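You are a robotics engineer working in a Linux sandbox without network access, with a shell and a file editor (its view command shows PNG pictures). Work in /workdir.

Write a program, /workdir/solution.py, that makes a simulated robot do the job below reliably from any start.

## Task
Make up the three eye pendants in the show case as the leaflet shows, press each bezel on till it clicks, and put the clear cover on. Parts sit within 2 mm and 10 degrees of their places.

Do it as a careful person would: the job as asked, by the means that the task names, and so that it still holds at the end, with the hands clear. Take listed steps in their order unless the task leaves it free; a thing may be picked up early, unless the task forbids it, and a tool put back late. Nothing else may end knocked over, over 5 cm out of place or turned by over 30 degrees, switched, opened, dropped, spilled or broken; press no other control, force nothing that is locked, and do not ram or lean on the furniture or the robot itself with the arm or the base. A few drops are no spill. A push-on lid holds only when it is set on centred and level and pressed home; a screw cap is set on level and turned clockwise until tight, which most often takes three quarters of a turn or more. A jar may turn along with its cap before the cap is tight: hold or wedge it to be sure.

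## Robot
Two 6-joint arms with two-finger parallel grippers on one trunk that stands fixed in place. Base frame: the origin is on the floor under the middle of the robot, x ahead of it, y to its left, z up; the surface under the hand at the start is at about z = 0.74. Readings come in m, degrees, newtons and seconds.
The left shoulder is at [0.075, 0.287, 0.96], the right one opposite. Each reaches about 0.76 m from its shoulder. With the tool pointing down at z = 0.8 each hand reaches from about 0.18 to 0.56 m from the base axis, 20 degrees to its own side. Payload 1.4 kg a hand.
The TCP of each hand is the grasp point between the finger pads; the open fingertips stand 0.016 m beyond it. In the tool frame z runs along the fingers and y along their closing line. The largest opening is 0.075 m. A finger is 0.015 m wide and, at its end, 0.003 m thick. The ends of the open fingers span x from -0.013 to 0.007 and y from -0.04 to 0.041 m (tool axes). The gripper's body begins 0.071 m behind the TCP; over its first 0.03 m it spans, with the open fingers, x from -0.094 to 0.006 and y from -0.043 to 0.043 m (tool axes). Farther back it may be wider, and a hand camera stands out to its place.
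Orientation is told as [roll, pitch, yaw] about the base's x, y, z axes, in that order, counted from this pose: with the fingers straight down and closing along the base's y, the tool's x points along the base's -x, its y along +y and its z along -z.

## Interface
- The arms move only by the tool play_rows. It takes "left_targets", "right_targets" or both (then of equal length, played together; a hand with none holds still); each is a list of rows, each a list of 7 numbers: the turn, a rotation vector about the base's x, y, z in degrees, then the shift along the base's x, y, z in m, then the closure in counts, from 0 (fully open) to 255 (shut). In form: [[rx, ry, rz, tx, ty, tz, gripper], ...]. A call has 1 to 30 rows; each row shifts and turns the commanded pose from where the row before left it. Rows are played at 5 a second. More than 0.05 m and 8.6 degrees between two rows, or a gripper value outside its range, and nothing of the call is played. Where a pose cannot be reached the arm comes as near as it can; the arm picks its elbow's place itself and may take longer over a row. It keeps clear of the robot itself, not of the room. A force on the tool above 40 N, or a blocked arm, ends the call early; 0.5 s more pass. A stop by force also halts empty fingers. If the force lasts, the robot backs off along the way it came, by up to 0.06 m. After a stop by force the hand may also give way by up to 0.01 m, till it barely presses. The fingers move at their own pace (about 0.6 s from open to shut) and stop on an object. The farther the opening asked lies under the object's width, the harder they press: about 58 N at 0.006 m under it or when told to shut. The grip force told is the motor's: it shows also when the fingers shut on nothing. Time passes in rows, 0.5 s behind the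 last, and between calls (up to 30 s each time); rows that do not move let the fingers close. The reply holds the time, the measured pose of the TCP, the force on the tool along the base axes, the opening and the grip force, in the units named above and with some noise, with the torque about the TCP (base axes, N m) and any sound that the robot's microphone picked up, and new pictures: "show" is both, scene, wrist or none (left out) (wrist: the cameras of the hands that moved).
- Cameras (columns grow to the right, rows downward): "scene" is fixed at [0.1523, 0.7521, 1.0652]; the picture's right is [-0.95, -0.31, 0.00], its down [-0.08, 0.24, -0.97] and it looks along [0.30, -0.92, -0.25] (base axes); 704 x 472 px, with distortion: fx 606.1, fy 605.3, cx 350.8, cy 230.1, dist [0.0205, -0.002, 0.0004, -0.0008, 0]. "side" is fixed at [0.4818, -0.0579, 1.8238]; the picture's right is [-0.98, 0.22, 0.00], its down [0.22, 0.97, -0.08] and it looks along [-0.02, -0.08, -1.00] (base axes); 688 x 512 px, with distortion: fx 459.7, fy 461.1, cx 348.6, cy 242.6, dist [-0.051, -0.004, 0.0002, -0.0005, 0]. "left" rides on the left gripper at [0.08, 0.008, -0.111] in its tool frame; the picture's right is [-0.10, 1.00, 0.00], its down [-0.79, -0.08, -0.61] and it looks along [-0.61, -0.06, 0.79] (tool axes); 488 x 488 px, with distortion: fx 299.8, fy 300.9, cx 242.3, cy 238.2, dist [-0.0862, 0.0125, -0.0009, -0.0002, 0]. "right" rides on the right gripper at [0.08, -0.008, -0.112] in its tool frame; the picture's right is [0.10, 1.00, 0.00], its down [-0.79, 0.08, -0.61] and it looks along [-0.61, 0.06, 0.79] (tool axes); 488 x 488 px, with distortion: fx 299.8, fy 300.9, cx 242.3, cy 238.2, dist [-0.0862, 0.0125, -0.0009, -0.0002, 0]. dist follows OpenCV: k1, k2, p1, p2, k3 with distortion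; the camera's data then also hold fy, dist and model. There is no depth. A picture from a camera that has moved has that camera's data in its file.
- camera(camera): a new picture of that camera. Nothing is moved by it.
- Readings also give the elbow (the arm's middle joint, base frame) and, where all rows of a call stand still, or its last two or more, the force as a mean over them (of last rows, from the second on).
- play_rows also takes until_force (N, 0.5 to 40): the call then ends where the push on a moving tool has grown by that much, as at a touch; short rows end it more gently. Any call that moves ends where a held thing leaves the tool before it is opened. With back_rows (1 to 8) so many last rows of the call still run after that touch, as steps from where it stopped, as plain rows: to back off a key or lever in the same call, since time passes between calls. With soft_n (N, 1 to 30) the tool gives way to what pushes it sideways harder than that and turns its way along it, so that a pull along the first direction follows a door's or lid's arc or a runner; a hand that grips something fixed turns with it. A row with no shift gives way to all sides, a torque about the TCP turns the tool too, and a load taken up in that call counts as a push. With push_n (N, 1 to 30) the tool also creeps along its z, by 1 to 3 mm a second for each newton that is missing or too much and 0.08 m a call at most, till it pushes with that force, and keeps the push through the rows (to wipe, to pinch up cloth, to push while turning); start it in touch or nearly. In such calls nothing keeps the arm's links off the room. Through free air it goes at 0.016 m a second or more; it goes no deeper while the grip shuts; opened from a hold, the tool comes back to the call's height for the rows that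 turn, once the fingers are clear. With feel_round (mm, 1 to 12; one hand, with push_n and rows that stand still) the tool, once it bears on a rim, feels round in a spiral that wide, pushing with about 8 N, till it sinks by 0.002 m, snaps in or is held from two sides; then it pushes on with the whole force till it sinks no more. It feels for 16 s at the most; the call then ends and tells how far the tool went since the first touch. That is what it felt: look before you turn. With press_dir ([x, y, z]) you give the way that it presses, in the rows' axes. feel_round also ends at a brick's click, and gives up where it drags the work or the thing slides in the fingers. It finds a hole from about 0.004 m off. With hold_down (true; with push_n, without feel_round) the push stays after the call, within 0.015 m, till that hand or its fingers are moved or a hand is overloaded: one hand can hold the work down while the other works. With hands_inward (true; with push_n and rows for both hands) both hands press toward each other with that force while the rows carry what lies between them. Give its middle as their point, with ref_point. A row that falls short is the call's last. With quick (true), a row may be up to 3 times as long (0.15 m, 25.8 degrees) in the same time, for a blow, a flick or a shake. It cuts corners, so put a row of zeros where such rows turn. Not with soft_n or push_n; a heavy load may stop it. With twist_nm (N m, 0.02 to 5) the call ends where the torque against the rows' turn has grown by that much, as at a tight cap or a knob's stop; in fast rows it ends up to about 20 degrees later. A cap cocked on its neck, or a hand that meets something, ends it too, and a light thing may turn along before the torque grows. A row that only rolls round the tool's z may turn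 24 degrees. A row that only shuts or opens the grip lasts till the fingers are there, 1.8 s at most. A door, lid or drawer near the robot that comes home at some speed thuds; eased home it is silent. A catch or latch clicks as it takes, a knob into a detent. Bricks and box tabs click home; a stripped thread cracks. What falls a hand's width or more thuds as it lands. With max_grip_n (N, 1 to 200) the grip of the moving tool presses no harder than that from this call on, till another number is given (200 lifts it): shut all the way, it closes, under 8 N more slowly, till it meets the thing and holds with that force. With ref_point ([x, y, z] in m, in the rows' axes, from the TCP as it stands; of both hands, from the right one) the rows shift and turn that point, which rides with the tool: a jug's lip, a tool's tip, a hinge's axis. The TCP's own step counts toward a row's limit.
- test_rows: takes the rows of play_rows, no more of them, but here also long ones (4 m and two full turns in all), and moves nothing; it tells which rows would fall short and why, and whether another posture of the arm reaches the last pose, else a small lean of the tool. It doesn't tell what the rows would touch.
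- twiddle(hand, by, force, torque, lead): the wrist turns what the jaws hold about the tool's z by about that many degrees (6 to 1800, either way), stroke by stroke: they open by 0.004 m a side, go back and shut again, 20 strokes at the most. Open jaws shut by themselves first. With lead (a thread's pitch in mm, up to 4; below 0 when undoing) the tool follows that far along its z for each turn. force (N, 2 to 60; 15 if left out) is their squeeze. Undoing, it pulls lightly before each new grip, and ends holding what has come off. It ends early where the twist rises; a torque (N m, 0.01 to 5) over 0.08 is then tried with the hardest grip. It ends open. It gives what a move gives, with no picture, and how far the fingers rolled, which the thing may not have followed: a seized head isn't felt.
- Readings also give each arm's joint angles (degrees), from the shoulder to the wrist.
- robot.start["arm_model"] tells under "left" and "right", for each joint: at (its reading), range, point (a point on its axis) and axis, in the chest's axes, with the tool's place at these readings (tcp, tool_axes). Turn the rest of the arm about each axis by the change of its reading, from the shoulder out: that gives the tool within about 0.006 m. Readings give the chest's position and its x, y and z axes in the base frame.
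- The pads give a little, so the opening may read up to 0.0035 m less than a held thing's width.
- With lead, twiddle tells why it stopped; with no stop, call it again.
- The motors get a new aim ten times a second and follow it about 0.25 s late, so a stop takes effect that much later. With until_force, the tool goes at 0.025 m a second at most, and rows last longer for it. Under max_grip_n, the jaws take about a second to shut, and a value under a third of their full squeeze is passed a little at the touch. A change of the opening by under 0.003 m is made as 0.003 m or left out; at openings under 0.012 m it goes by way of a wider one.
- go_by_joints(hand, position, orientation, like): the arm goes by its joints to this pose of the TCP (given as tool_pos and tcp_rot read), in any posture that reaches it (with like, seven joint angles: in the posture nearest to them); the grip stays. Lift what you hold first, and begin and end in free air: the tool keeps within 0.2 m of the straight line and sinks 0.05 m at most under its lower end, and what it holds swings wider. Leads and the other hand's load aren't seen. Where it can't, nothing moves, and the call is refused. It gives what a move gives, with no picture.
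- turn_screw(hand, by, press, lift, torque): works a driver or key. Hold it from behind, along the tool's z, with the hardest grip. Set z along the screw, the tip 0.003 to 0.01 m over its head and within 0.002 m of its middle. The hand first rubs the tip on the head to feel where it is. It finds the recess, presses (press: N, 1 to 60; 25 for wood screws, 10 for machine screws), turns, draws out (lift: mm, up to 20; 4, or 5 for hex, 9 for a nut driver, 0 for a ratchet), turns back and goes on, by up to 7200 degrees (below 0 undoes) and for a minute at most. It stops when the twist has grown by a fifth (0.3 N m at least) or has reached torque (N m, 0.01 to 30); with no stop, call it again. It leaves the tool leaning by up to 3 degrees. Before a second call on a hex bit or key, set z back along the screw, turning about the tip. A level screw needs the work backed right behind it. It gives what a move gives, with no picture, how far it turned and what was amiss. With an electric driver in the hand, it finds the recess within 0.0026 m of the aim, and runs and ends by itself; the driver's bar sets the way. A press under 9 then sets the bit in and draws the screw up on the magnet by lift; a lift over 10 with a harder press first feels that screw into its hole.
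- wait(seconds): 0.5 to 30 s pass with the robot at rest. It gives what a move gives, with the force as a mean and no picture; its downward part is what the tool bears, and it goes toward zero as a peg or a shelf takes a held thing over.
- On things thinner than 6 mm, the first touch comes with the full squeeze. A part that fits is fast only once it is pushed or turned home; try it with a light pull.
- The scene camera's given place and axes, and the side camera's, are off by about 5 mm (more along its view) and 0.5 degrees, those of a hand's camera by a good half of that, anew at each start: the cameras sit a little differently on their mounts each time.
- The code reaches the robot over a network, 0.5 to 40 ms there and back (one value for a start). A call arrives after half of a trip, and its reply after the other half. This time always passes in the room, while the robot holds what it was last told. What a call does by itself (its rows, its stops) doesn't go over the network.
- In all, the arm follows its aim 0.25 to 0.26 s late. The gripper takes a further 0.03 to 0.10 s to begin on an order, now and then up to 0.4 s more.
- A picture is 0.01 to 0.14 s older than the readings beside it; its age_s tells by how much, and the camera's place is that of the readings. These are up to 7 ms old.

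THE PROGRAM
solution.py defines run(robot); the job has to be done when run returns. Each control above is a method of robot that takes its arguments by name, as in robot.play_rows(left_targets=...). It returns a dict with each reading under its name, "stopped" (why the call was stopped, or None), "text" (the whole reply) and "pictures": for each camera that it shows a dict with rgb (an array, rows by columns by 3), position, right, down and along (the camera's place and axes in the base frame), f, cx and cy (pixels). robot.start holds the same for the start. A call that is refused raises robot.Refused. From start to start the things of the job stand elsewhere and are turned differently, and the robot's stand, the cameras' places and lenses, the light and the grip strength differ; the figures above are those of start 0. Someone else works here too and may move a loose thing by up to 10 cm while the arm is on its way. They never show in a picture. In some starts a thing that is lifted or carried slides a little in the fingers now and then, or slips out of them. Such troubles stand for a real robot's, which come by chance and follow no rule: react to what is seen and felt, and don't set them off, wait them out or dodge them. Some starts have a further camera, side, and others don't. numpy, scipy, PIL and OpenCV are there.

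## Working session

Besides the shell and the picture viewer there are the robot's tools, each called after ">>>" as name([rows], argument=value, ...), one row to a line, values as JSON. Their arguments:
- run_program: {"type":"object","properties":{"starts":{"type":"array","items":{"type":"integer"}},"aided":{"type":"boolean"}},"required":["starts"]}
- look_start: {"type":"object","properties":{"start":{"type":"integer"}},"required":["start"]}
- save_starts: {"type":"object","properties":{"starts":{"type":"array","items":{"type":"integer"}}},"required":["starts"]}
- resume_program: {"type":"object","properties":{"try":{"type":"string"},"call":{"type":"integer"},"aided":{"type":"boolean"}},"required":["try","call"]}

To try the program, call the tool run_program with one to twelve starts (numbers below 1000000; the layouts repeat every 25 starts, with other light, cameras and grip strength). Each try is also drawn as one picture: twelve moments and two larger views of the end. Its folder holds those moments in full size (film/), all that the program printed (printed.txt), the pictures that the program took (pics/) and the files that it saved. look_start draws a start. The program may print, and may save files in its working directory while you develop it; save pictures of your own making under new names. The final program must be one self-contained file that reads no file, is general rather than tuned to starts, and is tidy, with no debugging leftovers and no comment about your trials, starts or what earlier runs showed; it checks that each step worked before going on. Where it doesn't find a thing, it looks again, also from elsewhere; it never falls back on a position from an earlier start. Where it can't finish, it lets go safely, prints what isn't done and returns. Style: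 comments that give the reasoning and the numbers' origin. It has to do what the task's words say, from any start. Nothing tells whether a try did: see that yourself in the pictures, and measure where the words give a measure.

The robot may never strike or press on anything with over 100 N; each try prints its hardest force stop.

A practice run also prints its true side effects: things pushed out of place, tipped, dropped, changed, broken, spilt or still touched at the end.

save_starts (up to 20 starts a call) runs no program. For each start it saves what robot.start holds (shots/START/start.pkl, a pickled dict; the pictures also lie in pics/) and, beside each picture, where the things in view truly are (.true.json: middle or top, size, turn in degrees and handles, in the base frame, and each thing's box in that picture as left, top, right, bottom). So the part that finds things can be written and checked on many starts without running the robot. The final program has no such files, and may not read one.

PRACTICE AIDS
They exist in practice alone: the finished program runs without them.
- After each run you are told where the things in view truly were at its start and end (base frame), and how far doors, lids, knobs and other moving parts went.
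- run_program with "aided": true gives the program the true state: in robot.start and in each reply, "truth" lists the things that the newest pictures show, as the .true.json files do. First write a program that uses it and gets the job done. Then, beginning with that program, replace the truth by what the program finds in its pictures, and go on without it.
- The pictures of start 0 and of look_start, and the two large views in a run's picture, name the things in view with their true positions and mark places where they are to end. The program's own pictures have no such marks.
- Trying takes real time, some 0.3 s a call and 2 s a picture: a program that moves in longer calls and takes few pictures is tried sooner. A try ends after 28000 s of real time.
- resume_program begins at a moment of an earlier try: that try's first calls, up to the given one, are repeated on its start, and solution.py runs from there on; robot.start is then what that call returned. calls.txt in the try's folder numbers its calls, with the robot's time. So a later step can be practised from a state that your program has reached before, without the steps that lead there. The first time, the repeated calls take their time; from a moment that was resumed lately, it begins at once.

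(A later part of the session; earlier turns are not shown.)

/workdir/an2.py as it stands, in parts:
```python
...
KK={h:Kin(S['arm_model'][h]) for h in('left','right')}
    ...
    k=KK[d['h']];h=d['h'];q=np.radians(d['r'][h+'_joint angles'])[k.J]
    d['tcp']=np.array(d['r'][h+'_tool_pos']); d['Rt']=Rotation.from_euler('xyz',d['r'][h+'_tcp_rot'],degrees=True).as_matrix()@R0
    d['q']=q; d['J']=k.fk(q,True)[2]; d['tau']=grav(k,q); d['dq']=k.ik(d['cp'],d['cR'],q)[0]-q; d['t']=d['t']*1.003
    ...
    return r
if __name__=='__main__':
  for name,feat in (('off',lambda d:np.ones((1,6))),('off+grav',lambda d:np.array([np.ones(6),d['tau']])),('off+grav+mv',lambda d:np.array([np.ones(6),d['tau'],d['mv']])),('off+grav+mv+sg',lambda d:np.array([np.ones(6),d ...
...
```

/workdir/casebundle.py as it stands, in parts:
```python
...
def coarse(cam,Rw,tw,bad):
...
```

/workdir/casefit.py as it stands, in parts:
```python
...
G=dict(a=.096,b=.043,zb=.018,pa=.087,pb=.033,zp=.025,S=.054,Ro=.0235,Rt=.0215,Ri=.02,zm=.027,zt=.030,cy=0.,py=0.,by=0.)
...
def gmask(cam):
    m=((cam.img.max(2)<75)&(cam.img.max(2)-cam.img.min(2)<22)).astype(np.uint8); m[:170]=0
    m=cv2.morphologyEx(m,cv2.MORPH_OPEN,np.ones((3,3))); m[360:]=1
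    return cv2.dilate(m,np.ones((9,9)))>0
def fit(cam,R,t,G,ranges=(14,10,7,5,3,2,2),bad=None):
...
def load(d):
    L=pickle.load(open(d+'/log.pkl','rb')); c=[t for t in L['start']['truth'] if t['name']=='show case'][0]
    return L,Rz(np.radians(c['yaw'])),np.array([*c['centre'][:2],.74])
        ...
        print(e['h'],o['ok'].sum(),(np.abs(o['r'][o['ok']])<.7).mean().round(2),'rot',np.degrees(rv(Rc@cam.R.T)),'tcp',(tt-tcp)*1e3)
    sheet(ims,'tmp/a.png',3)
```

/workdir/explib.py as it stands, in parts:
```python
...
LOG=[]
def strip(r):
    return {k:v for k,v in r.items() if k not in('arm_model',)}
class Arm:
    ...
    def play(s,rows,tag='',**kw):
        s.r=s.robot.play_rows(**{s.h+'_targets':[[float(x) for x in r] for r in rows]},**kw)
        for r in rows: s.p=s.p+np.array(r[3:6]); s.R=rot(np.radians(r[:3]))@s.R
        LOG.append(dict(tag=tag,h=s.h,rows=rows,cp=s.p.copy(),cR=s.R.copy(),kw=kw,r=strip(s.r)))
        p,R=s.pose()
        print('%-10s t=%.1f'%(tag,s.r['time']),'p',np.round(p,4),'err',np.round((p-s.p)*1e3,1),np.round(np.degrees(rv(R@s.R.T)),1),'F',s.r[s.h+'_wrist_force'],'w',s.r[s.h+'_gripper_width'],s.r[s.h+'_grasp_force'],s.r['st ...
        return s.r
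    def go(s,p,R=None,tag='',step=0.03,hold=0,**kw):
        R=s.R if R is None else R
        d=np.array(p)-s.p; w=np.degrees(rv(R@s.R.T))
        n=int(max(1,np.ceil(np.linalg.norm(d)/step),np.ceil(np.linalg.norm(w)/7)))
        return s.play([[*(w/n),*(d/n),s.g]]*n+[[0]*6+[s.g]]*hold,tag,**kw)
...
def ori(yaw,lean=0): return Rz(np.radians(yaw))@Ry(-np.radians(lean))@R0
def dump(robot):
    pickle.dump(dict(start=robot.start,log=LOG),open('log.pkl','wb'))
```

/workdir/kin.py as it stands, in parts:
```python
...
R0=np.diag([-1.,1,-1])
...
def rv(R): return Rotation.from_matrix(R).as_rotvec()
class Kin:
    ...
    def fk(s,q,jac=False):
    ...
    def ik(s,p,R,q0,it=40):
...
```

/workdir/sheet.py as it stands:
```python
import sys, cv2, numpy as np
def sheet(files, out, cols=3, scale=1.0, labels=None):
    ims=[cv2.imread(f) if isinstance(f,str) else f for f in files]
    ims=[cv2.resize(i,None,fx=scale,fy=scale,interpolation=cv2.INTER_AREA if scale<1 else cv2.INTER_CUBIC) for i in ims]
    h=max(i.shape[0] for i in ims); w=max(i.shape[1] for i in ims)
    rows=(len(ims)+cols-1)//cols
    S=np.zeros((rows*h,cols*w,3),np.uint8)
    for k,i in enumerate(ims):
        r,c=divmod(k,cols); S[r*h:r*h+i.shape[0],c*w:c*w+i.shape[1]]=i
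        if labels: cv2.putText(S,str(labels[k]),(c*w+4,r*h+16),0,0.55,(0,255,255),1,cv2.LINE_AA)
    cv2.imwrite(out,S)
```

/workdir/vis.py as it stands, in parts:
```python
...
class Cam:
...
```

```bash
cd /workdir
cat > an3.py <<'E'
from an2 import *
for s in(5,9,10,21):
  for h in('left','right'):
    Ds=[d for d in D if d['s']==s and d['h']==h][1:]; k=KK[h]
    def res(x):
        out=[]
        for d in Ds:
            e=-d['dq']-np.linalg.solve(d['J'],np.r_[x[:3],d['cR']@x[3:6]])+np.sign(d['mv'])*(x[6:12]+np.r_[0,x[12:14],0,0,0]*np.abs(d['tau']))
            out.append(np.degrees(e))
        return np.array(out)
    x=least_squares(lambda x:res(x).ravel()/.15,np.zeros(14),loss='cauchy',x_scale=.01).x
    st=pickle.load(open(f'shots/{s}/start.pkl','rb'))
    print(s,h[0],x[:3]*1e3,np.degrees(R0@x[3:6]),st[h+'_tcp_rot'],'band',np.degrees(x[6:]),'mad',1.48*np.median(np.abs(res(x)),0))
print(np.mean([d['tau'] for d in D],0))
E
python3 an3.py
cat > e3.py <<'E'
def run(robot):
    import builtins
    a=Arm(robot,'right'); b=Arm(robot,'left'); k=Kin(robot.start['arm_model']['right'])
    global print
    out=open('out.txt','w'); print=lambda *x: builtins.print(*x,file=out)
    b.go([0.28,0.35,0.98],tag='away')
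    for P,R in (([0.40,-0.2,0.82],ori(10,10)),([0.60,-0.1,0.84],ori(20,30))):
        a.go(P,R,'pre',hold=3)
        q,_=k.ik(a.p,a.R,np.radians(a.r['right_joint angles'])[k.J])
        for j in range(5):
            st=[.1,.2,.15,.15,.1][j]
            for s in [5,1,1,1,1,1,1,1,1,1,-4,-4,-2,-1,-1,-1,-1,-1,-1,-1,-1,-1,5]:
                q[j]+=np.radians(st*s); a.go(*k.fk(q),tag='j%d'%j)
    a.go([0.3,-0.3,0.95],ori(0),'pre')
    dump(robot); out.close()
E
cat kin.py explib.py e3.py > solution.py
```

```text
5 l [ 0.17  0.18 -0.05] [-0.04 -0.14  0.15] [-0.3, 0.1, -0.2] band [ 0.23  1.1  -4.75  0.29  0.35  0.36 -0.02  1.05] mad [0.12 0.37 0.32 0.61 0.16 0.12]
5 r [1.38 0.93 1.22] [ 0.03 -0.11 -0.01] [0.6, 0.1, 0.3] band [ 0.2  -2.44  4.46  0.65  0.5   0.46  0.28 -0.72] mad [0.2  0.21 0.9  0.75 0.21 0.19]
9 l [-0.55 -0.65  0.31] [-0.02  0.03  0.12] [-0.5, -0.1, -0.1] band [ 0.2   0.45 -0.77  0.32  0.38  0.43  0.04  0.25] mad [0.1  0.18 0.3  0.28 0.14 0.17]
9 r [ 1.29 -2.36 -2.47] [-0.02  0.23 -0.11] [0.6, 0.0, 0.1] band [ 0.21 -1.58  0.27  0.32  0.39  0.3   0.22  0.07] mad [0.08 0.29 0.38 0.33 0.19 0.33]
10 l [-1.61  0.22  0.07] [ 0.05 -0.03  0.03] [0.7, 0.1, 0.3] band [ 0.22 -1.23 -4.44  0.45  0.38  0.44  0.2   0.98] mad [0.11 0.24 0.59 0.23 0.16 0.14]
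10 r [-0.83  0.54  1.54] [-0.06 -0.19 -0.02] [0.4, 0.0, 0.3] band [ 0.26  2.35 -0.41  0.48  0.46  0.42 -0.12  0.21] mad [0.15 0.52 0.48 0.27 0.18 0.09]
21 l [-0.05  0.   -0.55] [-0.21 -0.07 -0.04] [0.7, 0.3, 0.2] band [ 0.16  1.06  0.37  0.42  0.45  0.42 -0.    0.07] mad [0.08 0.18 0.74 0.4  0.13 0.21]
21 r [0.69 0.91 1.18] [-0.13  0.07  0.04] [0.6, -0.1, 0.1] band [ 0.3   2.74 -0.7   0.41  0.46  0.39 -0.17  0.24] mad [0.12 0.15 0.33 0.2  0.17 0.11]
[ 0.   11.44  5.23  0.39 -0.01  0.  ]
```

>>> run_program(starts=[1,4])

```text
start 1: the program ran to its end; ended at 179 s after 234 calls; force stops 0; side effects: none; picture: runs/006_start1/film.png
truly, at the start (base frame, m): show case middle [0.563, -0.002, 0.755], turned -88.0 degrees; locket back middle [0.363, -0.212, 0.744], turned 84.0 degrees; locket eye middle [0.588, 0.269, 0.746], turned -84.0 degrees; locket back middle [0.599, -0.244, 0.744], turned 87.0 degrees; locket eye middle [0.452, 0.139, 0.746], turned -128.0 degrees; locket back middle [0.461, 0.021, 0.744], turned -108.0 degrees; locket eye middle [0.37, 0.068, 0.746], turned 81.0 degrees; case cover middle [0.643, 0.374, 0.766], turned -20.0 degrees; snap bezel middle [0.511, -0.159, 0.745], turned 132.0 degrees; snap bezel middle [0.481, -0.241, 0.745], turned 22.0 degrees; snap bezel middle [0.385, -0.086, 0.745], turned 148.0 degrees; drying board middle [0.46, 0.285, 0.747], turned -90.0 degrees; clay horn middle [0.45, 0.53, 0.76], turned -90.0 degrees; clay horn middle [0.508, 0.53, 0.76], turned -90.0 degrees
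truly, at the end (base frame, m): show case middle [0.563, -0.002, 0.755], turned -88.0 degrees; locket back middle [0.363, -0.212, 0.744], turned 84.0 degrees; locket eye middle [0.588, 0.269, 0.746], turned -84.0 degrees; locket back middle [0.599, -0.244, 0.744], turned 87.0 degrees; locket eye middle [0.452, 0.139, 0.746], turned -128.0 degrees; locket back middle [0.461, 0.021, 0.744], turned -108.0 degrees; locket eye middle [0.37, 0.068, 0.746], turned 81.0 degrees; case cover middle [0.643, 0.374, 0.766], turned -20.0 degrees; snap bezel middle [0.511, -0.159, 0.745], turned 132.0 degrees; snap bezel middle [0.481, -0.241, 0.745], turned 22.0 degrees; snap bezel middle [0.385, -0.086, 0.745], turned 148.0 degrees; drying board middle [0.46, 0.285, 0.747], turned -90.0 degrees; clay horn middle [0.45, 0.53, 0.76], turned -90.0 degrees; clay horn middle [0.508, 0.53, 0.76], turned -90.0 degrees; clay horn middle [0.566, 0.53, 0.76], turned -90.0 degrees; dragon eye middle [0.45, 0.655, 0.75], turned -65.0 degrees

start 4: the program ran to its end; ended at 175 s after 234 calls; force stops 0; side effects: none; picture: runs/006_start4/film.png
truly, at the start (base frame, m): show case middle [0.597, 0.033, 0.755], turned -112.0 degrees; locket back middle [0.37, -0.084, 0.744], turned 176.0 degrees; locket eye middle [0.359, 0.243, 0.751], turned 53.0 degrees; locket back middle [0.631, -0.173, 0.744], turned -16.0 degrees; locket eye middle [0.402, 0.046, 0.746], turned -1.0 degrees; locket back middle [0.428, -0.006, 0.744], turned -56.0 degrees; locket eye middle [0.645, 0.28, 0.746], turned 129.0 degrees; case cover middle [0.637, 0.412, 0.766], turned -147.0 degrees; snap bezel middle [0.432, -0.28, 0.745], turned 105.0 degrees; snap bezel middle [0.525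, -0.176, 0.745], turned 3.0 degrees; snap bezel middle [0.563, -0.292, 0.745], turned 175.0 degrees; drying board middle [0.436, 0.299, 0.747], turned -122.0 degrees
truly, at the end (base frame, m): show case middle [0.597, 0.033, 0.755], turned -112.0 degrees; locket back middle [0.37, -0.084, 0.744], turned 176.0 degrees; locket eye middle [0.359, 0.243, 0.751], turned 53.0 degrees; locket back middle [0.631, -0.173, 0.744], turned -16.0 degrees; locket eye middle [0.402, 0.046, 0.746], turned -1.0 degrees; locket back middle [0.428, -0.006, 0.744], turned -56.0 degrees; locket eye middle [0.645, 0.28, 0.746], turned 129.0 degrees; case cover middle [0.637, 0.412, 0.766], turned -147.0 degrees; snap bezel middle [0.432, -0.28, 0.745], turned 105.0 degrees; snap bezel middle [0.525, -0.176, 0.745], turned 3.0 degrees; snap bezel middle [0.563, -0.292, 0.745], turned 175.0 degrees; drying board middle [0.436, 0.299, 0.747], turned -122.0 degrees; clay horn middle [0.45, 0.53, 0.76], turned -90.0 degrees; clay horn middle [0.508, 0.53, 0.76], turned -90.0 degrees; clay horn middle [0.566, 0.53, 0.76], turned -90.0 degrees; dragon eye middle [0.45, 0.655, 0.75], turned -65.0 degrees
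```

```bash
cd /workdir; python3 -c "import matplotlib; print(matplotlib.__version__)"; cat > an4.py <<'E'
import pickle,numpy as np,cv2
from kin import *
def qest(k,r,h):
    q=np.radians(r[h+'_joint angles'])[k.J]; p,R,J,_,_=k.fk(q,True)
    Rm=Rotation.from_euler('xyz',r[h+'_tcp_rot'],degrees=True).as_matrix()@R0
    A=np.vstack([J[:3]/1e-4,J[3:]/np.radians(.07),np.eye(6)/np.radians(.035)]); b=np.r_[(np.array(r[h+'_tool_pos'])-p)/1e-4,rv(Rm@R.T)/np.radians(.07),np.zeros(6)]
    return q+np.linalg.lstsq(A,b,rcond=None)[0]
if __name__=='__main__':
    im=np.full((4*300,5*380,3),255,np.uint8)
    for si,s in enumerate((1,4)):
        L=pickle.load(open(f'runs/006_start{s}/log.pkl','rb')); k=Kin(L['start']['arm_model']['right'])
        for j in range(5):
            E=[e for e in L['log'] if e['tag']=='j%d'%j]
            for pi in(0,1):
                Q=[];C=[]
                for e in E[pi*23:pi*23+23]:
                    q=qest(k,e['r'],'right');Q.append(q);C.append(k.ik(e['cp'],e['cR'],q)[0])
                Q=np.degrees(Q)[:,j];C=np.degrees(C)[:,j];c0=C[-1];sc=[100,50,66,66,100][j]
                o=np.array([j*380+190,(2*si+pi)*300+150]); P=(np.c_[(C-c0)*sc,-(Q-c0)*sc]+o).astype(np.int32)
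                cv2.line(im,tuple(o+[-140,140]),tuple(o+[140,-140]),(200,200,200))
                for g in(-1,-.5,0,.5,1): cv2.line(im,tuple((o+[-150,g*sc]).astype(int)),tuple((o+[150,g*sc]).astype(int)),(230,230,230))
                cv2.polylines(im,[P],False,(200,0,0),1,cv2.LINE_AA)
                for p in P: cv2.circle(im,tuple(p),2,(0,0,255),-1)
                cv2.putText(im,f's{s} pose{pi} J{j+1} (grid .5deg)',tuple(o-[180,130]),0,.5,(0,0,0))
    cv2.imwrite('tmp/a.png',im)
E
python3 an4.py
```

```text
Traceback (most recent call last):
  File "<string>", line 1, in <module>
    import matplotlib; print(matplotlib.__version__)
    ^^^^^^^^^^^^^^^^^
ModuleNotFoundError: No module named 'matplotlib'
```

View /workdir/tmp/a.png

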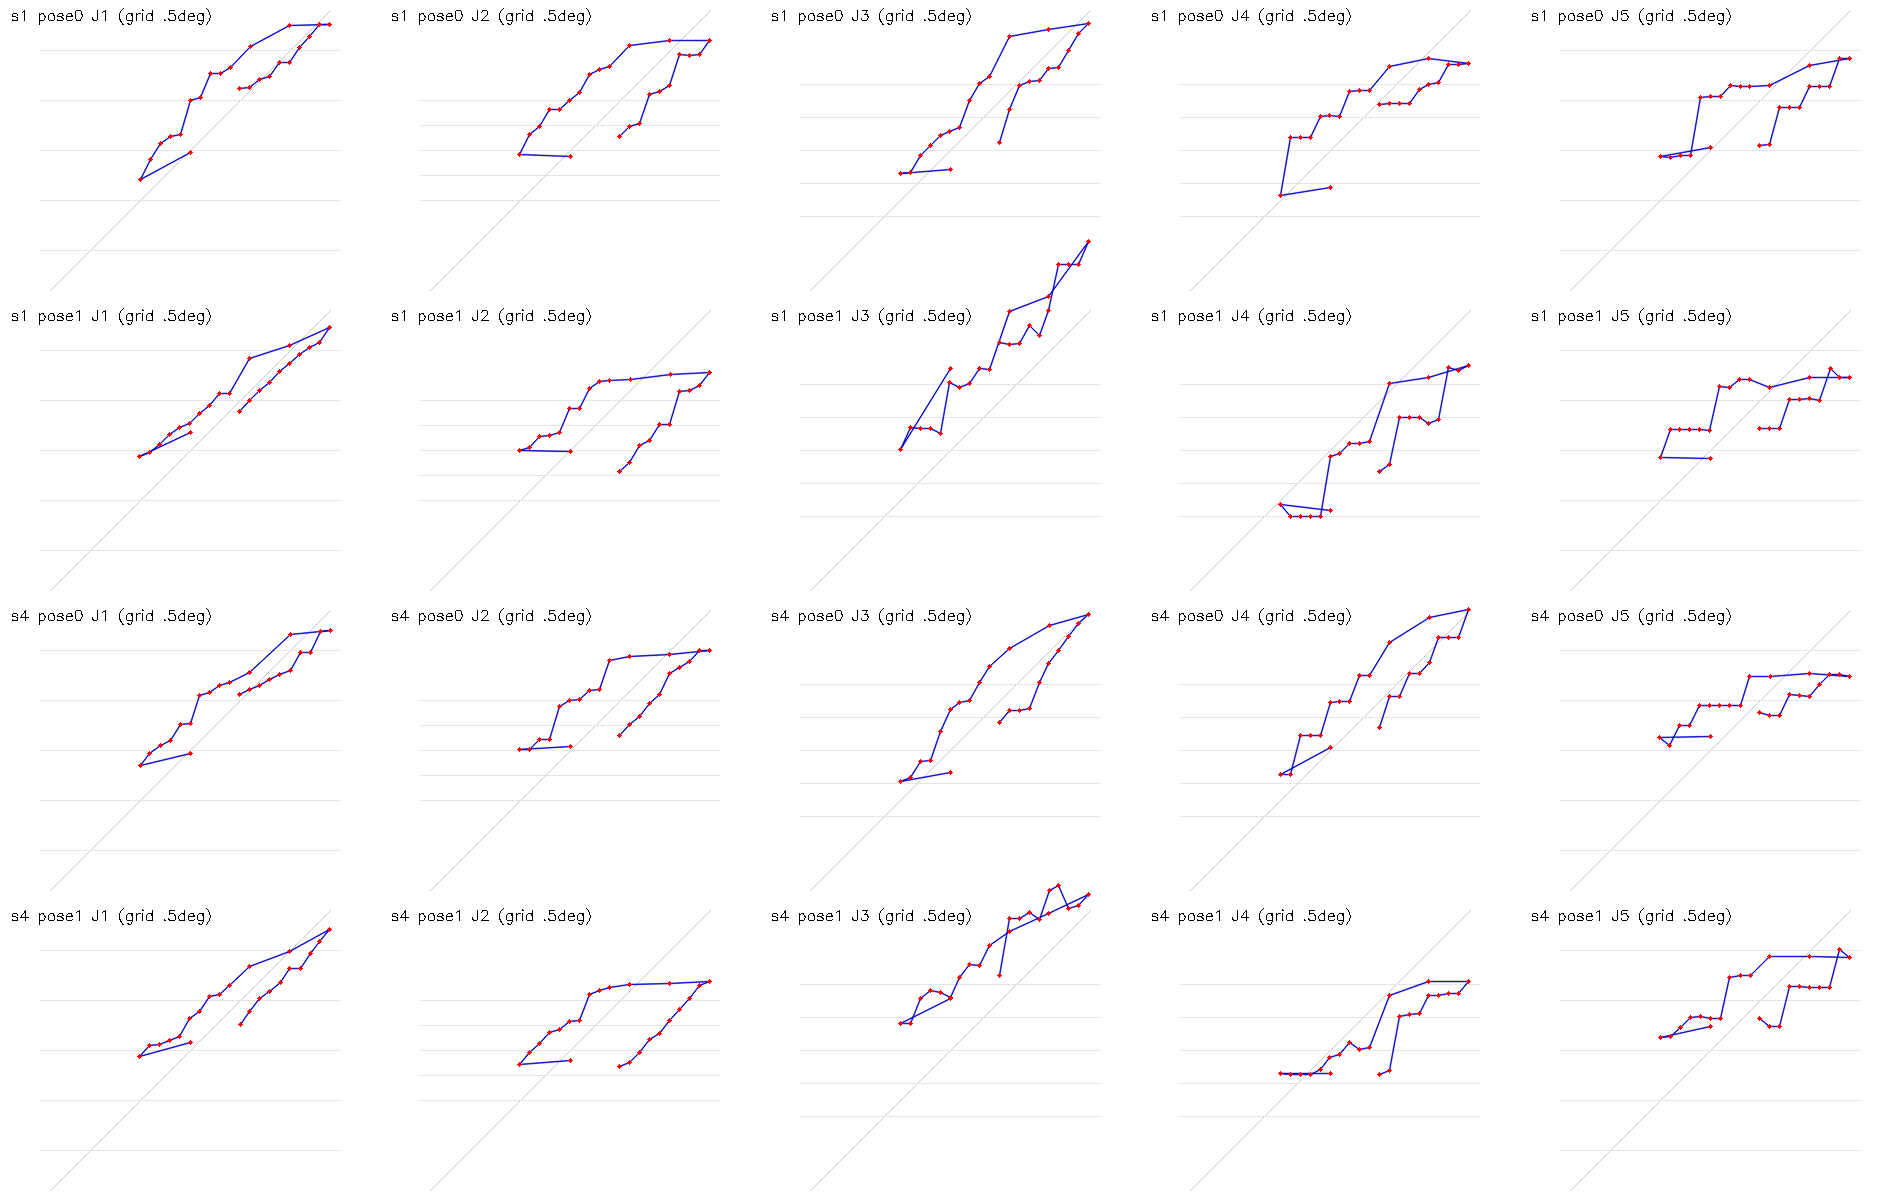

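```bash
cd /workdir; python3 - <<'E'
from an4 import *
np.set_printoptions(precision=2,suppress=True,linewidth=190,floatmode='fixed',sign=' ')
L=pickle.load(open(f'runs/006_start1/log.pkl','rb')); k=Kin(L['start']['arm_model']['right'])
for j in (1,2,3):
    E=[e for e in L['log'] if e['tag']=='j%d'%j][23:]
    q0=None
    for e in E[:23:1][:17]:
        q=qest(k,e['r'],'right');c=k.ik(e['cp'],e['cR'],q)[0]
        if q0 is None:q0=c
        F=np.r_[e['r']['right_wrist_force'],e['r']['right_moment']]; tau=k.fk(q,True)[2].T@F
        print(j+1,'%.2f'%np.degrees(c-q0)[j],np.degrees(q-q0),'tau',tau[:5])
E
```

```text
2 0.00 [-0.01 -1.43  0.81 -0.73  0.02  0.09] tau [ 0.09  0.17  0.84  0.84 -0.02]
2 0.20 [ 0.02 -1.25  0.80 -0.73  0.03  0.09] tau [-0.03 -0.60 -0.63 -0.38  0.03]
2 0.40 [ 0.05 -0.92  0.73 -0.31  0.13  0.10] tau [ 0.07  0.00  0.37  0.41 -0.02]
2 0.60 [ 0.10 -0.81  0.70 -0.34  0.11  0.09] tau [ 0.34 -0.39 -0.14  0.05 -0.09]
2 0.80 [ 0.04 -0.49  0.73 -0.52  0.03  0.10] tau [ 0.01  0.11  0.73  0.75  0.05]
2 1.00 [ 0.06 -0.49  0.74 -0.60  0.11  0.10] tau [-0.01 -0.13 -0.04  0.03  0.00]
2 1.20 [ 0.06  0.17  0.81 -0.43  0.12  0.08] tau [-0.39  0.28  0.58  0.50  0.12]
2 1.40 [ 0.08  0.19  0.73 -0.41  0.11  0.09] tau [ 0.27 -0.60 -0.15  0.16 -0.09]
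2 1.60 [-0.02  0.29  0.83 -0.51  0.01  0.09] tau [ 0.11  0.53  1.32  1.18 -0.01]
2 1.80 [ 0.06  0.54  0.79 -0.44  0.02  0.10] tau [ 0.02 -0.60 -0.55 -0.28  0.01]
2 1.00 [ 0.10  0.50  0.77 -0.38  0.11  0.09] tau [ 0.26 -0.10  0.04  0.10 -0.07]
2 0.20 [-0.06  0.41  0.14  0.18  0.02  0.08] tau [-0.36  0.87  1.01  0.66  0.11]
2 -0.20 [-0.02  0.39  0.51 -0.33  0.11  0.09] tau [-0.07 -0.45 -1.20 -1.11  0.02]
2 -0.40 [ 0.07  0.36  0.58 -0.35  0.12  0.09] tau [-0.06 -0.40 -0.48 -0.33  0.03]
2 -0.60 [ 0.06  0.24  0.33 -0.08  0.10  0.08] tau [ 0.11 -0.45 -1.26 -1.16 -0.03]
2 -0.80 [ 0.17 -0.17  0.39 -0.13  0.12  0.10] tau [-0.29  0.49  0.13 -0.11  0.09]
2 -1.00 [ 0.03 -0.18  0.42 -0.04  0.12  0.08] tau [ 0.61  1.15  1.17  0.70 -0.16]
3 0.00 [ 0.06  0.10  0.88 -0.42  0.12  0.08] tau [-0.06  0.38  0.91  0.80  0.02]
3 0.15 [ 0.07  0.07  0.85 -0.32  0.12  0.09] tau [-0.77 -0.09 -0.10 -0.07  0.25]
3 0.30 [ 0.07  0.12  0.86 -0.45  0.12  0.10] tau [-0.18  0.01 -0.44 -0.47  0.04]
3 0.45 [ 0.08  0.03  1.13 -0.13  0.11  0.09] tau [-0.39  0.52  0.73  0.52  0.13]
3 0.60 [ 0.09  0.07  0.99 -0.20  0.11  0.09] tau [-0.29 -1.24 -1.34 -0.85  0.09]
3 0.75 [ 0.12  0.05  1.37 -0.40  0.13  0.09] tau [ 0.19 -0.81 -1.22 -0.92 -0.01]
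3 0.90 [-0.04  0.10  2.07 -0.73  0.02  0.08] tau [ 0.09 -0.05  0.04  0.08  0.01]
3 1.05 [ 0.07  0.09  2.06 -0.64  0.10  0.10] tau [ 0.12  0.10 -0.28 -0.36 -0.00]
3 1.20 [ 0.07  0.12  2.07 -0.64  0.10  0.09] tau [ 0.22  0.13 -0.18 -0.28 -0.05]
3 1.35 [ 0.14  0.13  2.40 -0.76  0.11  0.10] tau [-0.32 -0.01  0.06  0.06  0.07]
3 0.75 [ 0.02  0.05  1.58 -0.39  0.03  0.09] tau [ 0.86  0.68  0.70  0.41 -0.25]
3 0.15 [ 0.18 -0.02  1.35 -0.34  0.11  0.09] tau [ 0.21  0.47 -0.03 -0.26 -0.08]
3 -0.15 [-0.02 -0.04  0.47 -0.10  0.01  0.09] tau [ 0.27 -0.22 -0.22 -0.13 -0.08]
3 -0.30 [ 0.02 -0.03  0.49 -0.10  0.03  0.09] tau [ 0.02  0.59  1.17  0.99 -0.00]
3 -0.45 [ 0.02 -0.05  0.25 -0.41  0.03  0.09] tau [-0.04 -0.18 -0.35 -0.28  0.04]
3 -0.60 [ 0.01 -0.02  0.20 -0.38  0.03  0.09] tau [ 0.04  0.00 -0.46 -0.50 -0.06]
3 -0.75 [ 0.03 -0.04  0.27 -0.40  0.03  0.09] tau [-0.27  0.66  0.47  0.18  0.08]
4 0.00 [ 0.14 -0.17  1.58 -1.08  0.13  0.10] tau [ 0.26  0.84  1.14  0.81 -0.05]
4 0.15 [ 0.07 -0.18  1.54 -0.97  0.10  0.11] tau [-0.15  0.15 -0.13 -0.21  0.03]
4 0.30 [ 0.09 -0.20  1.44 -0.26  0.09  0.09] tau [-0.25  0.67  0.83  0.57  0.07]
4 0.45 [ 0.08 -0.21  1.43 -0.26  0.10  0.09] tau [ 0.02  0.50  0.69  0.49  0.02]
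4 0.60 [ 0.13 -0.15  1.32 -0.25  0.13  0.09] tau [-0.15 -0.01  0.07  0.08  0.06]
4 0.75 [-0.05 -0.16  1.62 -0.34  0.02  0.08] tau [ 0.58  0.15  0.08  0.00 -0.15]
4 0.90 [ 0.05 -0.21  1.61 -0.28  0.02  0.10] tau [-0.01  0.07 -0.38 -0.45 -0.03]
4 1.05 [ 0.10 -0.20  1.50  0.50  0.11  0.10] tau [-0.38  0.52  1.06  0.89  0.13]
4 1.20 [ 0.10 -0.24  1.53  0.45  0.09  0.09] tau [ 0.17  0.71  0.73  0.42 -0.06]
4 1.35 [ 0.15 -0.21  1.42  0.53  0.10  0.10] tau [-0.14  0.38  0.15 -0.03  0.07]
4 0.75 [ 0.11 -0.23  1.23  0.35  0.13  0.09] tau [ 0.07 -0.27 -0.18 -0.05 -0.01]
4 0.15 [ 0.01 -0.19  1.25  0.25  0.13  0.09] tau [ 0.23  0.27  0.73  0.68 -0.07]
4 -0.15 [ 0.08 -0.23  1.15 -0.62  0.10  0.09] tau [ 0.11 -0.34 -0.67 -0.56 -0.02]
4 -0.30 [ 0.08 -0.25  1.22 -0.65  0.12  0.09] tau [ 0.23  0.45  0.45  0.27 -0.06]
4 -0.45 [ 0.07 -0.26  1.21 -0.65  0.12  0.09] tau [-0.03  0.15  0.23  0.18  0.02]
4 -0.60 [ 0.08 -0.21  1.00 -0.80 -0.00  0.09] tau [-0.43  0.18  0.34  0.30  0.16]
4 -0.75 [ 0.12 -0.27  0.96 -0.85  0.03  0.09] tau [-0.25 -0.23 -0.41 -0.33  0.09]
```

```bash
cd /workdir; python3 - <<'E'
from an4 import *
np.set_printoptions(precision=1,suppress=True,linewidth=190,floatmode='fixed',sign=' ')
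L=pickle.load(open(f'runs/006_start1/log.pkl','rb')); k=Kin(L['start']['arm_model']['right'])
for j in (1,3):
    E=[e for e in L['log'] if e['tag']=='j%d'%j][23:]
    p0=E[0]['cp']
    for e in E[:17]:
        r=e['r'];q=np.radians(r['right_joint angles'])[k.J]
        print(j+1,(e['cp']-p0)*1e3,(np.array(r['right_tool_pos'])-p0)*1e3,np.degrees(q),r['right_tcp_rot'],(np.array(r['right_elbow']))*1e3,round(r['time'],2))
E
```

```text
2 [ 0.0  0.0  0.0] [  2.2   0.8  10.2] [ 20.3  57.4  53.7  38.6  90.2   0.4] [0.0, -30.4, 19.9] [ 287.2 -216.2 1102.1] 108.4
2 [-0.4 -0.2 -1.9] [ 1.8  0.9  8.6] [ 20.4  57.6  53.7  38.6  90.2   0.4] [0.0, -30.2, 19.9] [ 287.9 -214.9 1102.0] 109.1
2 [-0.9 -0.3 -3.9] [-0.2  0.2  5.1] [ 20.4  57.9  53.6  39.0  90.3   0.4] [-0.1, -29.5, 19.9] [ 287.9 -214.9 1099.9] 109.8
2 [-1.3 -0.5 -5.8] [-0.3  0.8  4.3] [ 20.4  58.0  53.6  39.0  90.3   0.4] [-0.1, -29.4, 20.0] [ 289.0 -215.1 1100.1] 110.5
2 [-1.7 -0.6 -7.7] [-0.3  0.4  1.3] [ 20.4  58.3  53.6  38.8  90.2   0.4] [0.0, -29.3, 19.9] [ 289.2 -215.0 1099.1] 111.4
2 [-2.2 -0.8 -9.6] [-0.1  0.4  1.3] [ 20.4  58.3  53.6  38.7  90.3   0.4] [0.0, -29.3, 19.9] [ 289.2 -215.0 1099.1] 112.1
2 [ -2.7  -1.0 -11.6] [-2.4 -0.5 -5.6] [ 20.4  59.0  53.7  38.9  90.3   0.4] [-0.1, -28.5, 20.0] [ 291.0 -214.2 1096.0] 112.8
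2 [ -3.1  -1.2 -13.5] [-2.3 -0.2 -5.5] [ 20.4  59.0  53.6  38.9  90.3   0.4] [-0.1, -28.5, 20.0] [ 291.0 -214.2 1096.0] 113.5
2 [ -3.6  -1.3 -15.4] [-2.3 -1.0 -6.8] [ 20.3  59.1  53.7  38.8  90.2   0.4] [0.0, -28.4, 19.9] [ 291.0 -213.9 1095.1] 114.3
2 [ -4.1  -1.5 -17.3] [-3.2 -0.5 -9.1] [ 20.4  59.4  53.7  38.9  90.2   0.4] [0.0, -28.1, 19.9] [ 292.0 -214.2 1094.0] 115.0
2 [-2.2 -0.8 -9.6] [-3.4 -0.4 -8.7] [ 20.4  59.3  53.6  38.9  90.3   0.4] [-0.1, -28.1, 20.0] [ 292.1 -214.0 1095.0] 115.7
2 [-0.4 -0.2 -1.9] [-2.0 -1.3 -5.0] [ 20.3  59.2  53.0  39.5  90.2   0.4] [0.0, -28.3, 19.9] [ 291.0 -214.1 1095.0] 116.4
2 [ 0.4  0.2  1.9] [-1.7 -1.0 -6.2] [ 20.3  59.2  53.4  39.0  90.3   0.4] [-0.1, -28.4, 19.9] [ 291.0 -214.1 1095.0] 117.2
2 [ 0.8  0.3  3.9] [-2.1 -0.2 -6.3] [ 20.4  59.2  53.5  39.0  90.3   0.4] [-0.1, -28.4, 20.0] [ 291.0 -214.1 1095.0] 117.9
2 [ 1.2  0.5  5.8] [-1.9 -0.3 -4.0] [ 20.4  59.1  53.2  39.2  90.3   0.4] [0.0, -28.5, 20.0] [ 291.1 -214.1 1096.1] 118.6
2 [ 1.6  0.6  7.7] [-1.4  1.1 -0.4] [ 20.5  58.7  53.3  39.2  90.3   0.4] [-0.1, -28.9, 20.0] [ 289.9 -214.2 1097.1] 119.3
2 [ 2.0  0.8  9.7] [-1.3 -0.4 -0.7] [ 20.4  58.6  53.3  39.3  90.3   0.4] [-0.1, -28.8, 20.0] [ 289.9 -214.2 1097.1] 120.0
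4 [ 0.0  0.0  0.0] [-2.8  0.1 -5.9] [ 20.5  57.7  54.5  39.0  90.3   0.4] [-0.1, -28.9, 20.0] [ 288.1 -215.1 1100.9] 142.6
4 [-0.6 -0.2 -0.2] [-2.8 -0.5 -5.7] [ 20.4  57.6  54.4  39.1  90.3   0.4] [0.0, -28.9, 19.9] [ 288.1 -215.1 1100.9] 143.3
4 [-1.1 -0.4 -0.4] [-5.1 -1.2 -5.9] [ 20.4  57.6  54.3  39.8  90.3   0.4] [0.0, -28.3, 20.0] [ 288.1 -215.1 1100.9] 144.0
4 [-1.7 -0.6 -0.6] [-5.0 -1.2 -5.7] [ 20.4  57.6  54.3  39.8  90.3   0.4] [0.0, -28.3, 20.0] [ 288.1 -215.1 1100.9] 144.8
4 [-2.3 -0.8 -0.8] [-4.8 -0.8 -5.7] [ 20.5  57.7  54.2  39.8  90.3   0.4] [-0.1, -28.3, 20.0] [ 288.1 -215.1 1100.9] 145.5
4 [-2.8 -1.1 -1.0] [-5.3 -2.5 -7.1] [ 20.3  57.7  54.5  39.7  90.2   0.4] [0.0, -28.1, 19.9] [ 288.0 -216.1 1101.0] 146.4
4 [-3.4 -1.3 -1.2] [-5.6 -1.6 -6.7] [ 20.4  57.6  54.5  39.8  90.2   0.4] [0.0, -28.1, 19.9] [ 288.1 -215.2 1101.0] 147.1
4 [-4.0 -1.5 -1.4] [-8.2 -2.2 -7.2] [ 20.4  57.6  54.4  40.6  90.3   0.4] [-0.1, -27.4, 20.0] [ 288.1 -215.2 1101.0] 147.8
4 [-4.6 -1.7 -1.6] [-8.2 -2.2 -6.9] [ 20.4  57.6  54.4  40.5  90.3   0.4] [0.0, -27.5, 20.0] [ 288.1 -215.2 1101.0] 148.6
4 [-5.1 -1.9 -1.8] [-8.2 -1.7 -6.7] [ 20.5  57.6  54.3  40.6  90.3   0.4] [0.0, -27.5, 20.0] [ 288.1 -215.2 1101.0] 149.3
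4 [-2.8 -1.1 -1.0] [-6.5 -1.7 -5.2] [ 20.5  57.6  54.1  40.4  90.3   0.4] [-0.1, -27.9, 20.0] [ 288.1 -215.2 1101.0] 150.0
4 [-0.6 -0.2 -0.2] [-5.9 -2.5 -5.6] [ 20.4  57.6  54.1  40.3  90.3   0.4] [-0.1, -27.9, 19.9] [ 288.1 -215.2 1101.0] 150.7
4 [ 0.6  0.2  0.2] [-2.4 -0.3 -3.4] [ 20.4  57.6  54.0  39.4  90.3   0.4] [0.0, -28.9, 20.0] [ 288.1 -215.2 1101.0] 151.5
4 [ 1.1  0.4  0.4] [-2.5 -0.4 -3.6] [ 20.4  57.6  54.1  39.4  90.3   0.4] [-0.1, -28.9, 20.0] [ 288.1 -215.2 1101.0] 152.2
4 [ 1.7  0.6  0.6] [-2.4 -0.5 -3.5] [ 20.4  57.6  54.1  39.4  90.3   0.4] [-0.1, -28.9, 20.0] [ 288.1 -215.2 1101.0] 152.9
4 [ 2.3  0.8  0.8] [-1.1  0.5 -2.6] [ 20.4  57.6  53.9  39.3  90.2   0.4] [0.1, -29.3, 20.0] [ 288.1 -215.2 1101.0] 153.6
4 [ 2.8  1.0  1.1] [-0.8  0.9 -1.7] [ 20.5  57.5  53.8  39.2  90.2   0.4] [0.0, -29.4, 20.0] [ 287.0 -214.9 1102.0] 154.3
```

```bash
cd /workdir
cat > e4.py <<'E'
def run(robot):
    import builtins
    a=Arm(robot,'right'); b=Arm(robot,'left'); k=Kin(robot.start['arm_model']['right'])
    global print
    out=open('out.txt','w'); print=lambda *x: builtins.print(*x,file=out)
    b.go([0.28,0.35,0.98],tag='away')
    def wait(tag):
        a.r=robot.wait(seconds=0.5); LOG.append(dict(tag=tag,h='right',cp=a.p.copy(),cR=a.R.copy(),r=strip(a.r)))
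    P=np.array([0.56,-0.03,0.815]); R=ori(28,25)
    a.go(P+[0,0,.05],R,'pre',hold=3)
    a.go(P,R,'pre',hold=3)
    q,_=k.ik(a.p,a.R,np.radians(a.r['right_joint angles'])[k.J])
    for s in (1,1,1,1):
        q[3]+=np.radians(.15*s); a.go(*k.fk(q),tag='step')
        for i in range(3): wait('wait')
        a.r=robot.camera(camera='right'); LOG.append(dict(tag='cam',h='right',cp=a.p.copy(),cR=a.R.copy(),r=strip(a.r)))
    # repeatability of an approach from above
    for n,name in((2,'fast'),(6,'slow')):
        for i in range(12):
            d=np.array([0.0007*max(0,i-3),0,0])
            a.go(P+d+[0,0,.02],R,'up'); a.go(P+d,R,name,step=.0201/n,hold=2,show='wrist')
    # decaying joint dither
    for name,amps in(('dith',[2,-1.7,1.4,-1.2,1,-.85,.7,-.55,.4,-.25]),('dith2',[2,2,-1.6,-1.6,1.3,1.3,-1.05,-1.05,.85,.85,-.65,-.65,.45,.45,-.25,-.25])):
        for i in range(12):
            d=np.array([0.0007*max(0,i-3),0,0]); q,_=k.ik(P+d,R,q); rows=[]; p0,R0_=a.p,a.R
            for s in amps+[0,0]:
                p1,R1=k.fk(q+s*np.radians([.3,1.1,-.7,.6,.5,.5])); rows.append([*np.degrees(rv(R1@R0_.T)),*(p1-p0),0]); p0,R0_=p1,R1
            a.play(rows,name,show='wrist')
    a.go([0.3,-0.3,0.95],ori(0),'pre')
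    dump(robot); out.close()
E
cat kin.py explib.py e4.py > solution.py
```

```text
(no output)
```

>>> run_program(starts=[1], aided=true)

```text
start 1: the program ran to its end; ended at 169 s after 96 calls; force stops 0; side effects: none; picture: runs/007_start1/film.png
truly, at the start (base frame, m): show case middle [0.563, -0.002, 0.755], turned -88.0 degrees; locket back middle [0.363, -0.212, 0.744], turned 84.0 degrees; locket eye middle [0.588, 0.269, 0.746], turned -84.0 degrees; locket back middle [0.599, -0.244, 0.744], turned 87.0 degrees; locket eye middle [0.452, 0.139, 0.746], turned -128.0 degrees; locket back middle [0.461, 0.021, 0.744], turned -108.0 degrees; locket eye middle [0.37, 0.068, 0.746], turned 81.0 degrees; case cover middle [0.643, 0.374, 0.766], turned -20.0 degrees; snap bezel middle [0.511, -0.159, 0.745], turned 132.0 degrees; snap bezel middle [0.481, -0.241, 0.745], turned 22.0 degrees; snap bezel middle [0.385, -0.086, 0.745], turned 148.0 degrees; drying board middle [0.46, 0.285, 0.747], turned -90.0 degrees; clay horn middle [0.45, 0.53, 0.76], turned -90.0 degrees; clay horn middle [0.508, 0.53, 0.76], turned -90.0 degrees
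truly, at the end (base frame, m): show case middle [0.563, -0.002, 0.755], turned -88.0 degrees; locket back middle [0.363, -0.212, 0.744], turned 84.0 degrees; locket eye middle [0.588, 0.269, 0.746], turned -84.0 degrees; locket back middle [0.599, -0.244, 0.744], turned 87.0 degrees; locket eye middle [0.452, 0.139, 0.746], turned -128.0 degrees; locket back middle [0.461, 0.021, 0.744], turned -108.0 degrees; locket eye middle [0.37, 0.068, 0.746], turned 81.0 degrees; case cover middle [0.643, 0.374, 0.766], turned -20.0 degrees; snap bezel middle [0.511, -0.159, 0.745], turned 132.0 degrees; snap bezel middle [0.481, -0.241, 0.745], turned 22.0 degrees; snap bezel middle [0.385, -0.086, 0.745], turned 148.0 degrees; drying board middle [0.46, 0.285, 0.747], turned -90.0 degrees; clay horn middle [0.45, 0.53, 0.76], turned -90.0 degrees; clay horn middle [0.508, 0.53, 0.76], turned -90.0 degrees; clay horn middle [0.566, 0.53, 0.76], turned -90.0 degrees; dragon eye middle [0.45, 0.655, 0.75], turned -65.0 degrees
```

```bash
cd /workdir; cat > casetool.py <<'E'
from casefit import *
import casefit
G.update(cy=-.003,b=.043,pb=.0328,pa=.087,Ro=.0247,Ri=.0199,Rt=.0206,S=.0565,zp=.026,zb=.0173,zm=.0292)
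src=open('casebundle.py').read(); mode='chroma'
exec(src[src.index('_ce='):src.index('D=[]')])
def truecam(pic,Rw,tw):
    cam=Cam(pic); cam.img*=150/np.percentile(cam.img[:300,:,2],75); bad=gmask(cam); R,t=coarse(cam,Rw,tw,bad)
    R,t,o=fit(cam,R,t,G,(8,6,4,3,2,2),bad); Rc=Rw@R.T
    return cam,Rc,tw-Rc@t,o
E
python3 - <<'E'
from casetool import *
np.set_printoptions(precision=1,suppress=True,linewidth=190,floatmode='fixed',sign=' ')
L,Rw,tw=load('runs/007_start1'); P=np.array([0.56,-0.03,0.815])
for e in L['log'][3:-1]:
    if e['tag']=='up':continue
    r=e['r'];p=np.array(r['right_tool_pos']); s=''
    if r.get('pictures'):
        cam,Rc,pc,o=truecam(r['pictures']['right'],Rw,tw); tt=pc+Rc@cam.R.T@(p-cam.p); s=(tt-p)*1e3
    print('%-5s'%e['tag'],'%.1f'%((e['cp']-P)[0]*1e3),(p-e['cp'])*1e3,np.array(r['right_joint angles'])[[0,1,3,4,5]],round(r['time'],2),s)
E
```

```text
step  -0.5 [ 1.4  1.9  6.1] [ 28.5  62.8  46.5  45.1  90.5] 7.1 
wait  -0.5 [ 1.4  1.8  6.0] [ 28.5  62.8  46.5  45.1  90.5] 8.1 
wait  -0.5 [ 1.1  1.4  4.0] [ 28.5  62.8  46.9  44.9  90.5] 9.2 
wait  -0.5 [ 1.1  1.3  3.9] [ 28.5  62.8  46.9  44.9  90.5] 10.2 Traceback (most recent call last):
  File "<stdin>", line 6, in <module>
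KeyError: 'right_tool_pos'
```

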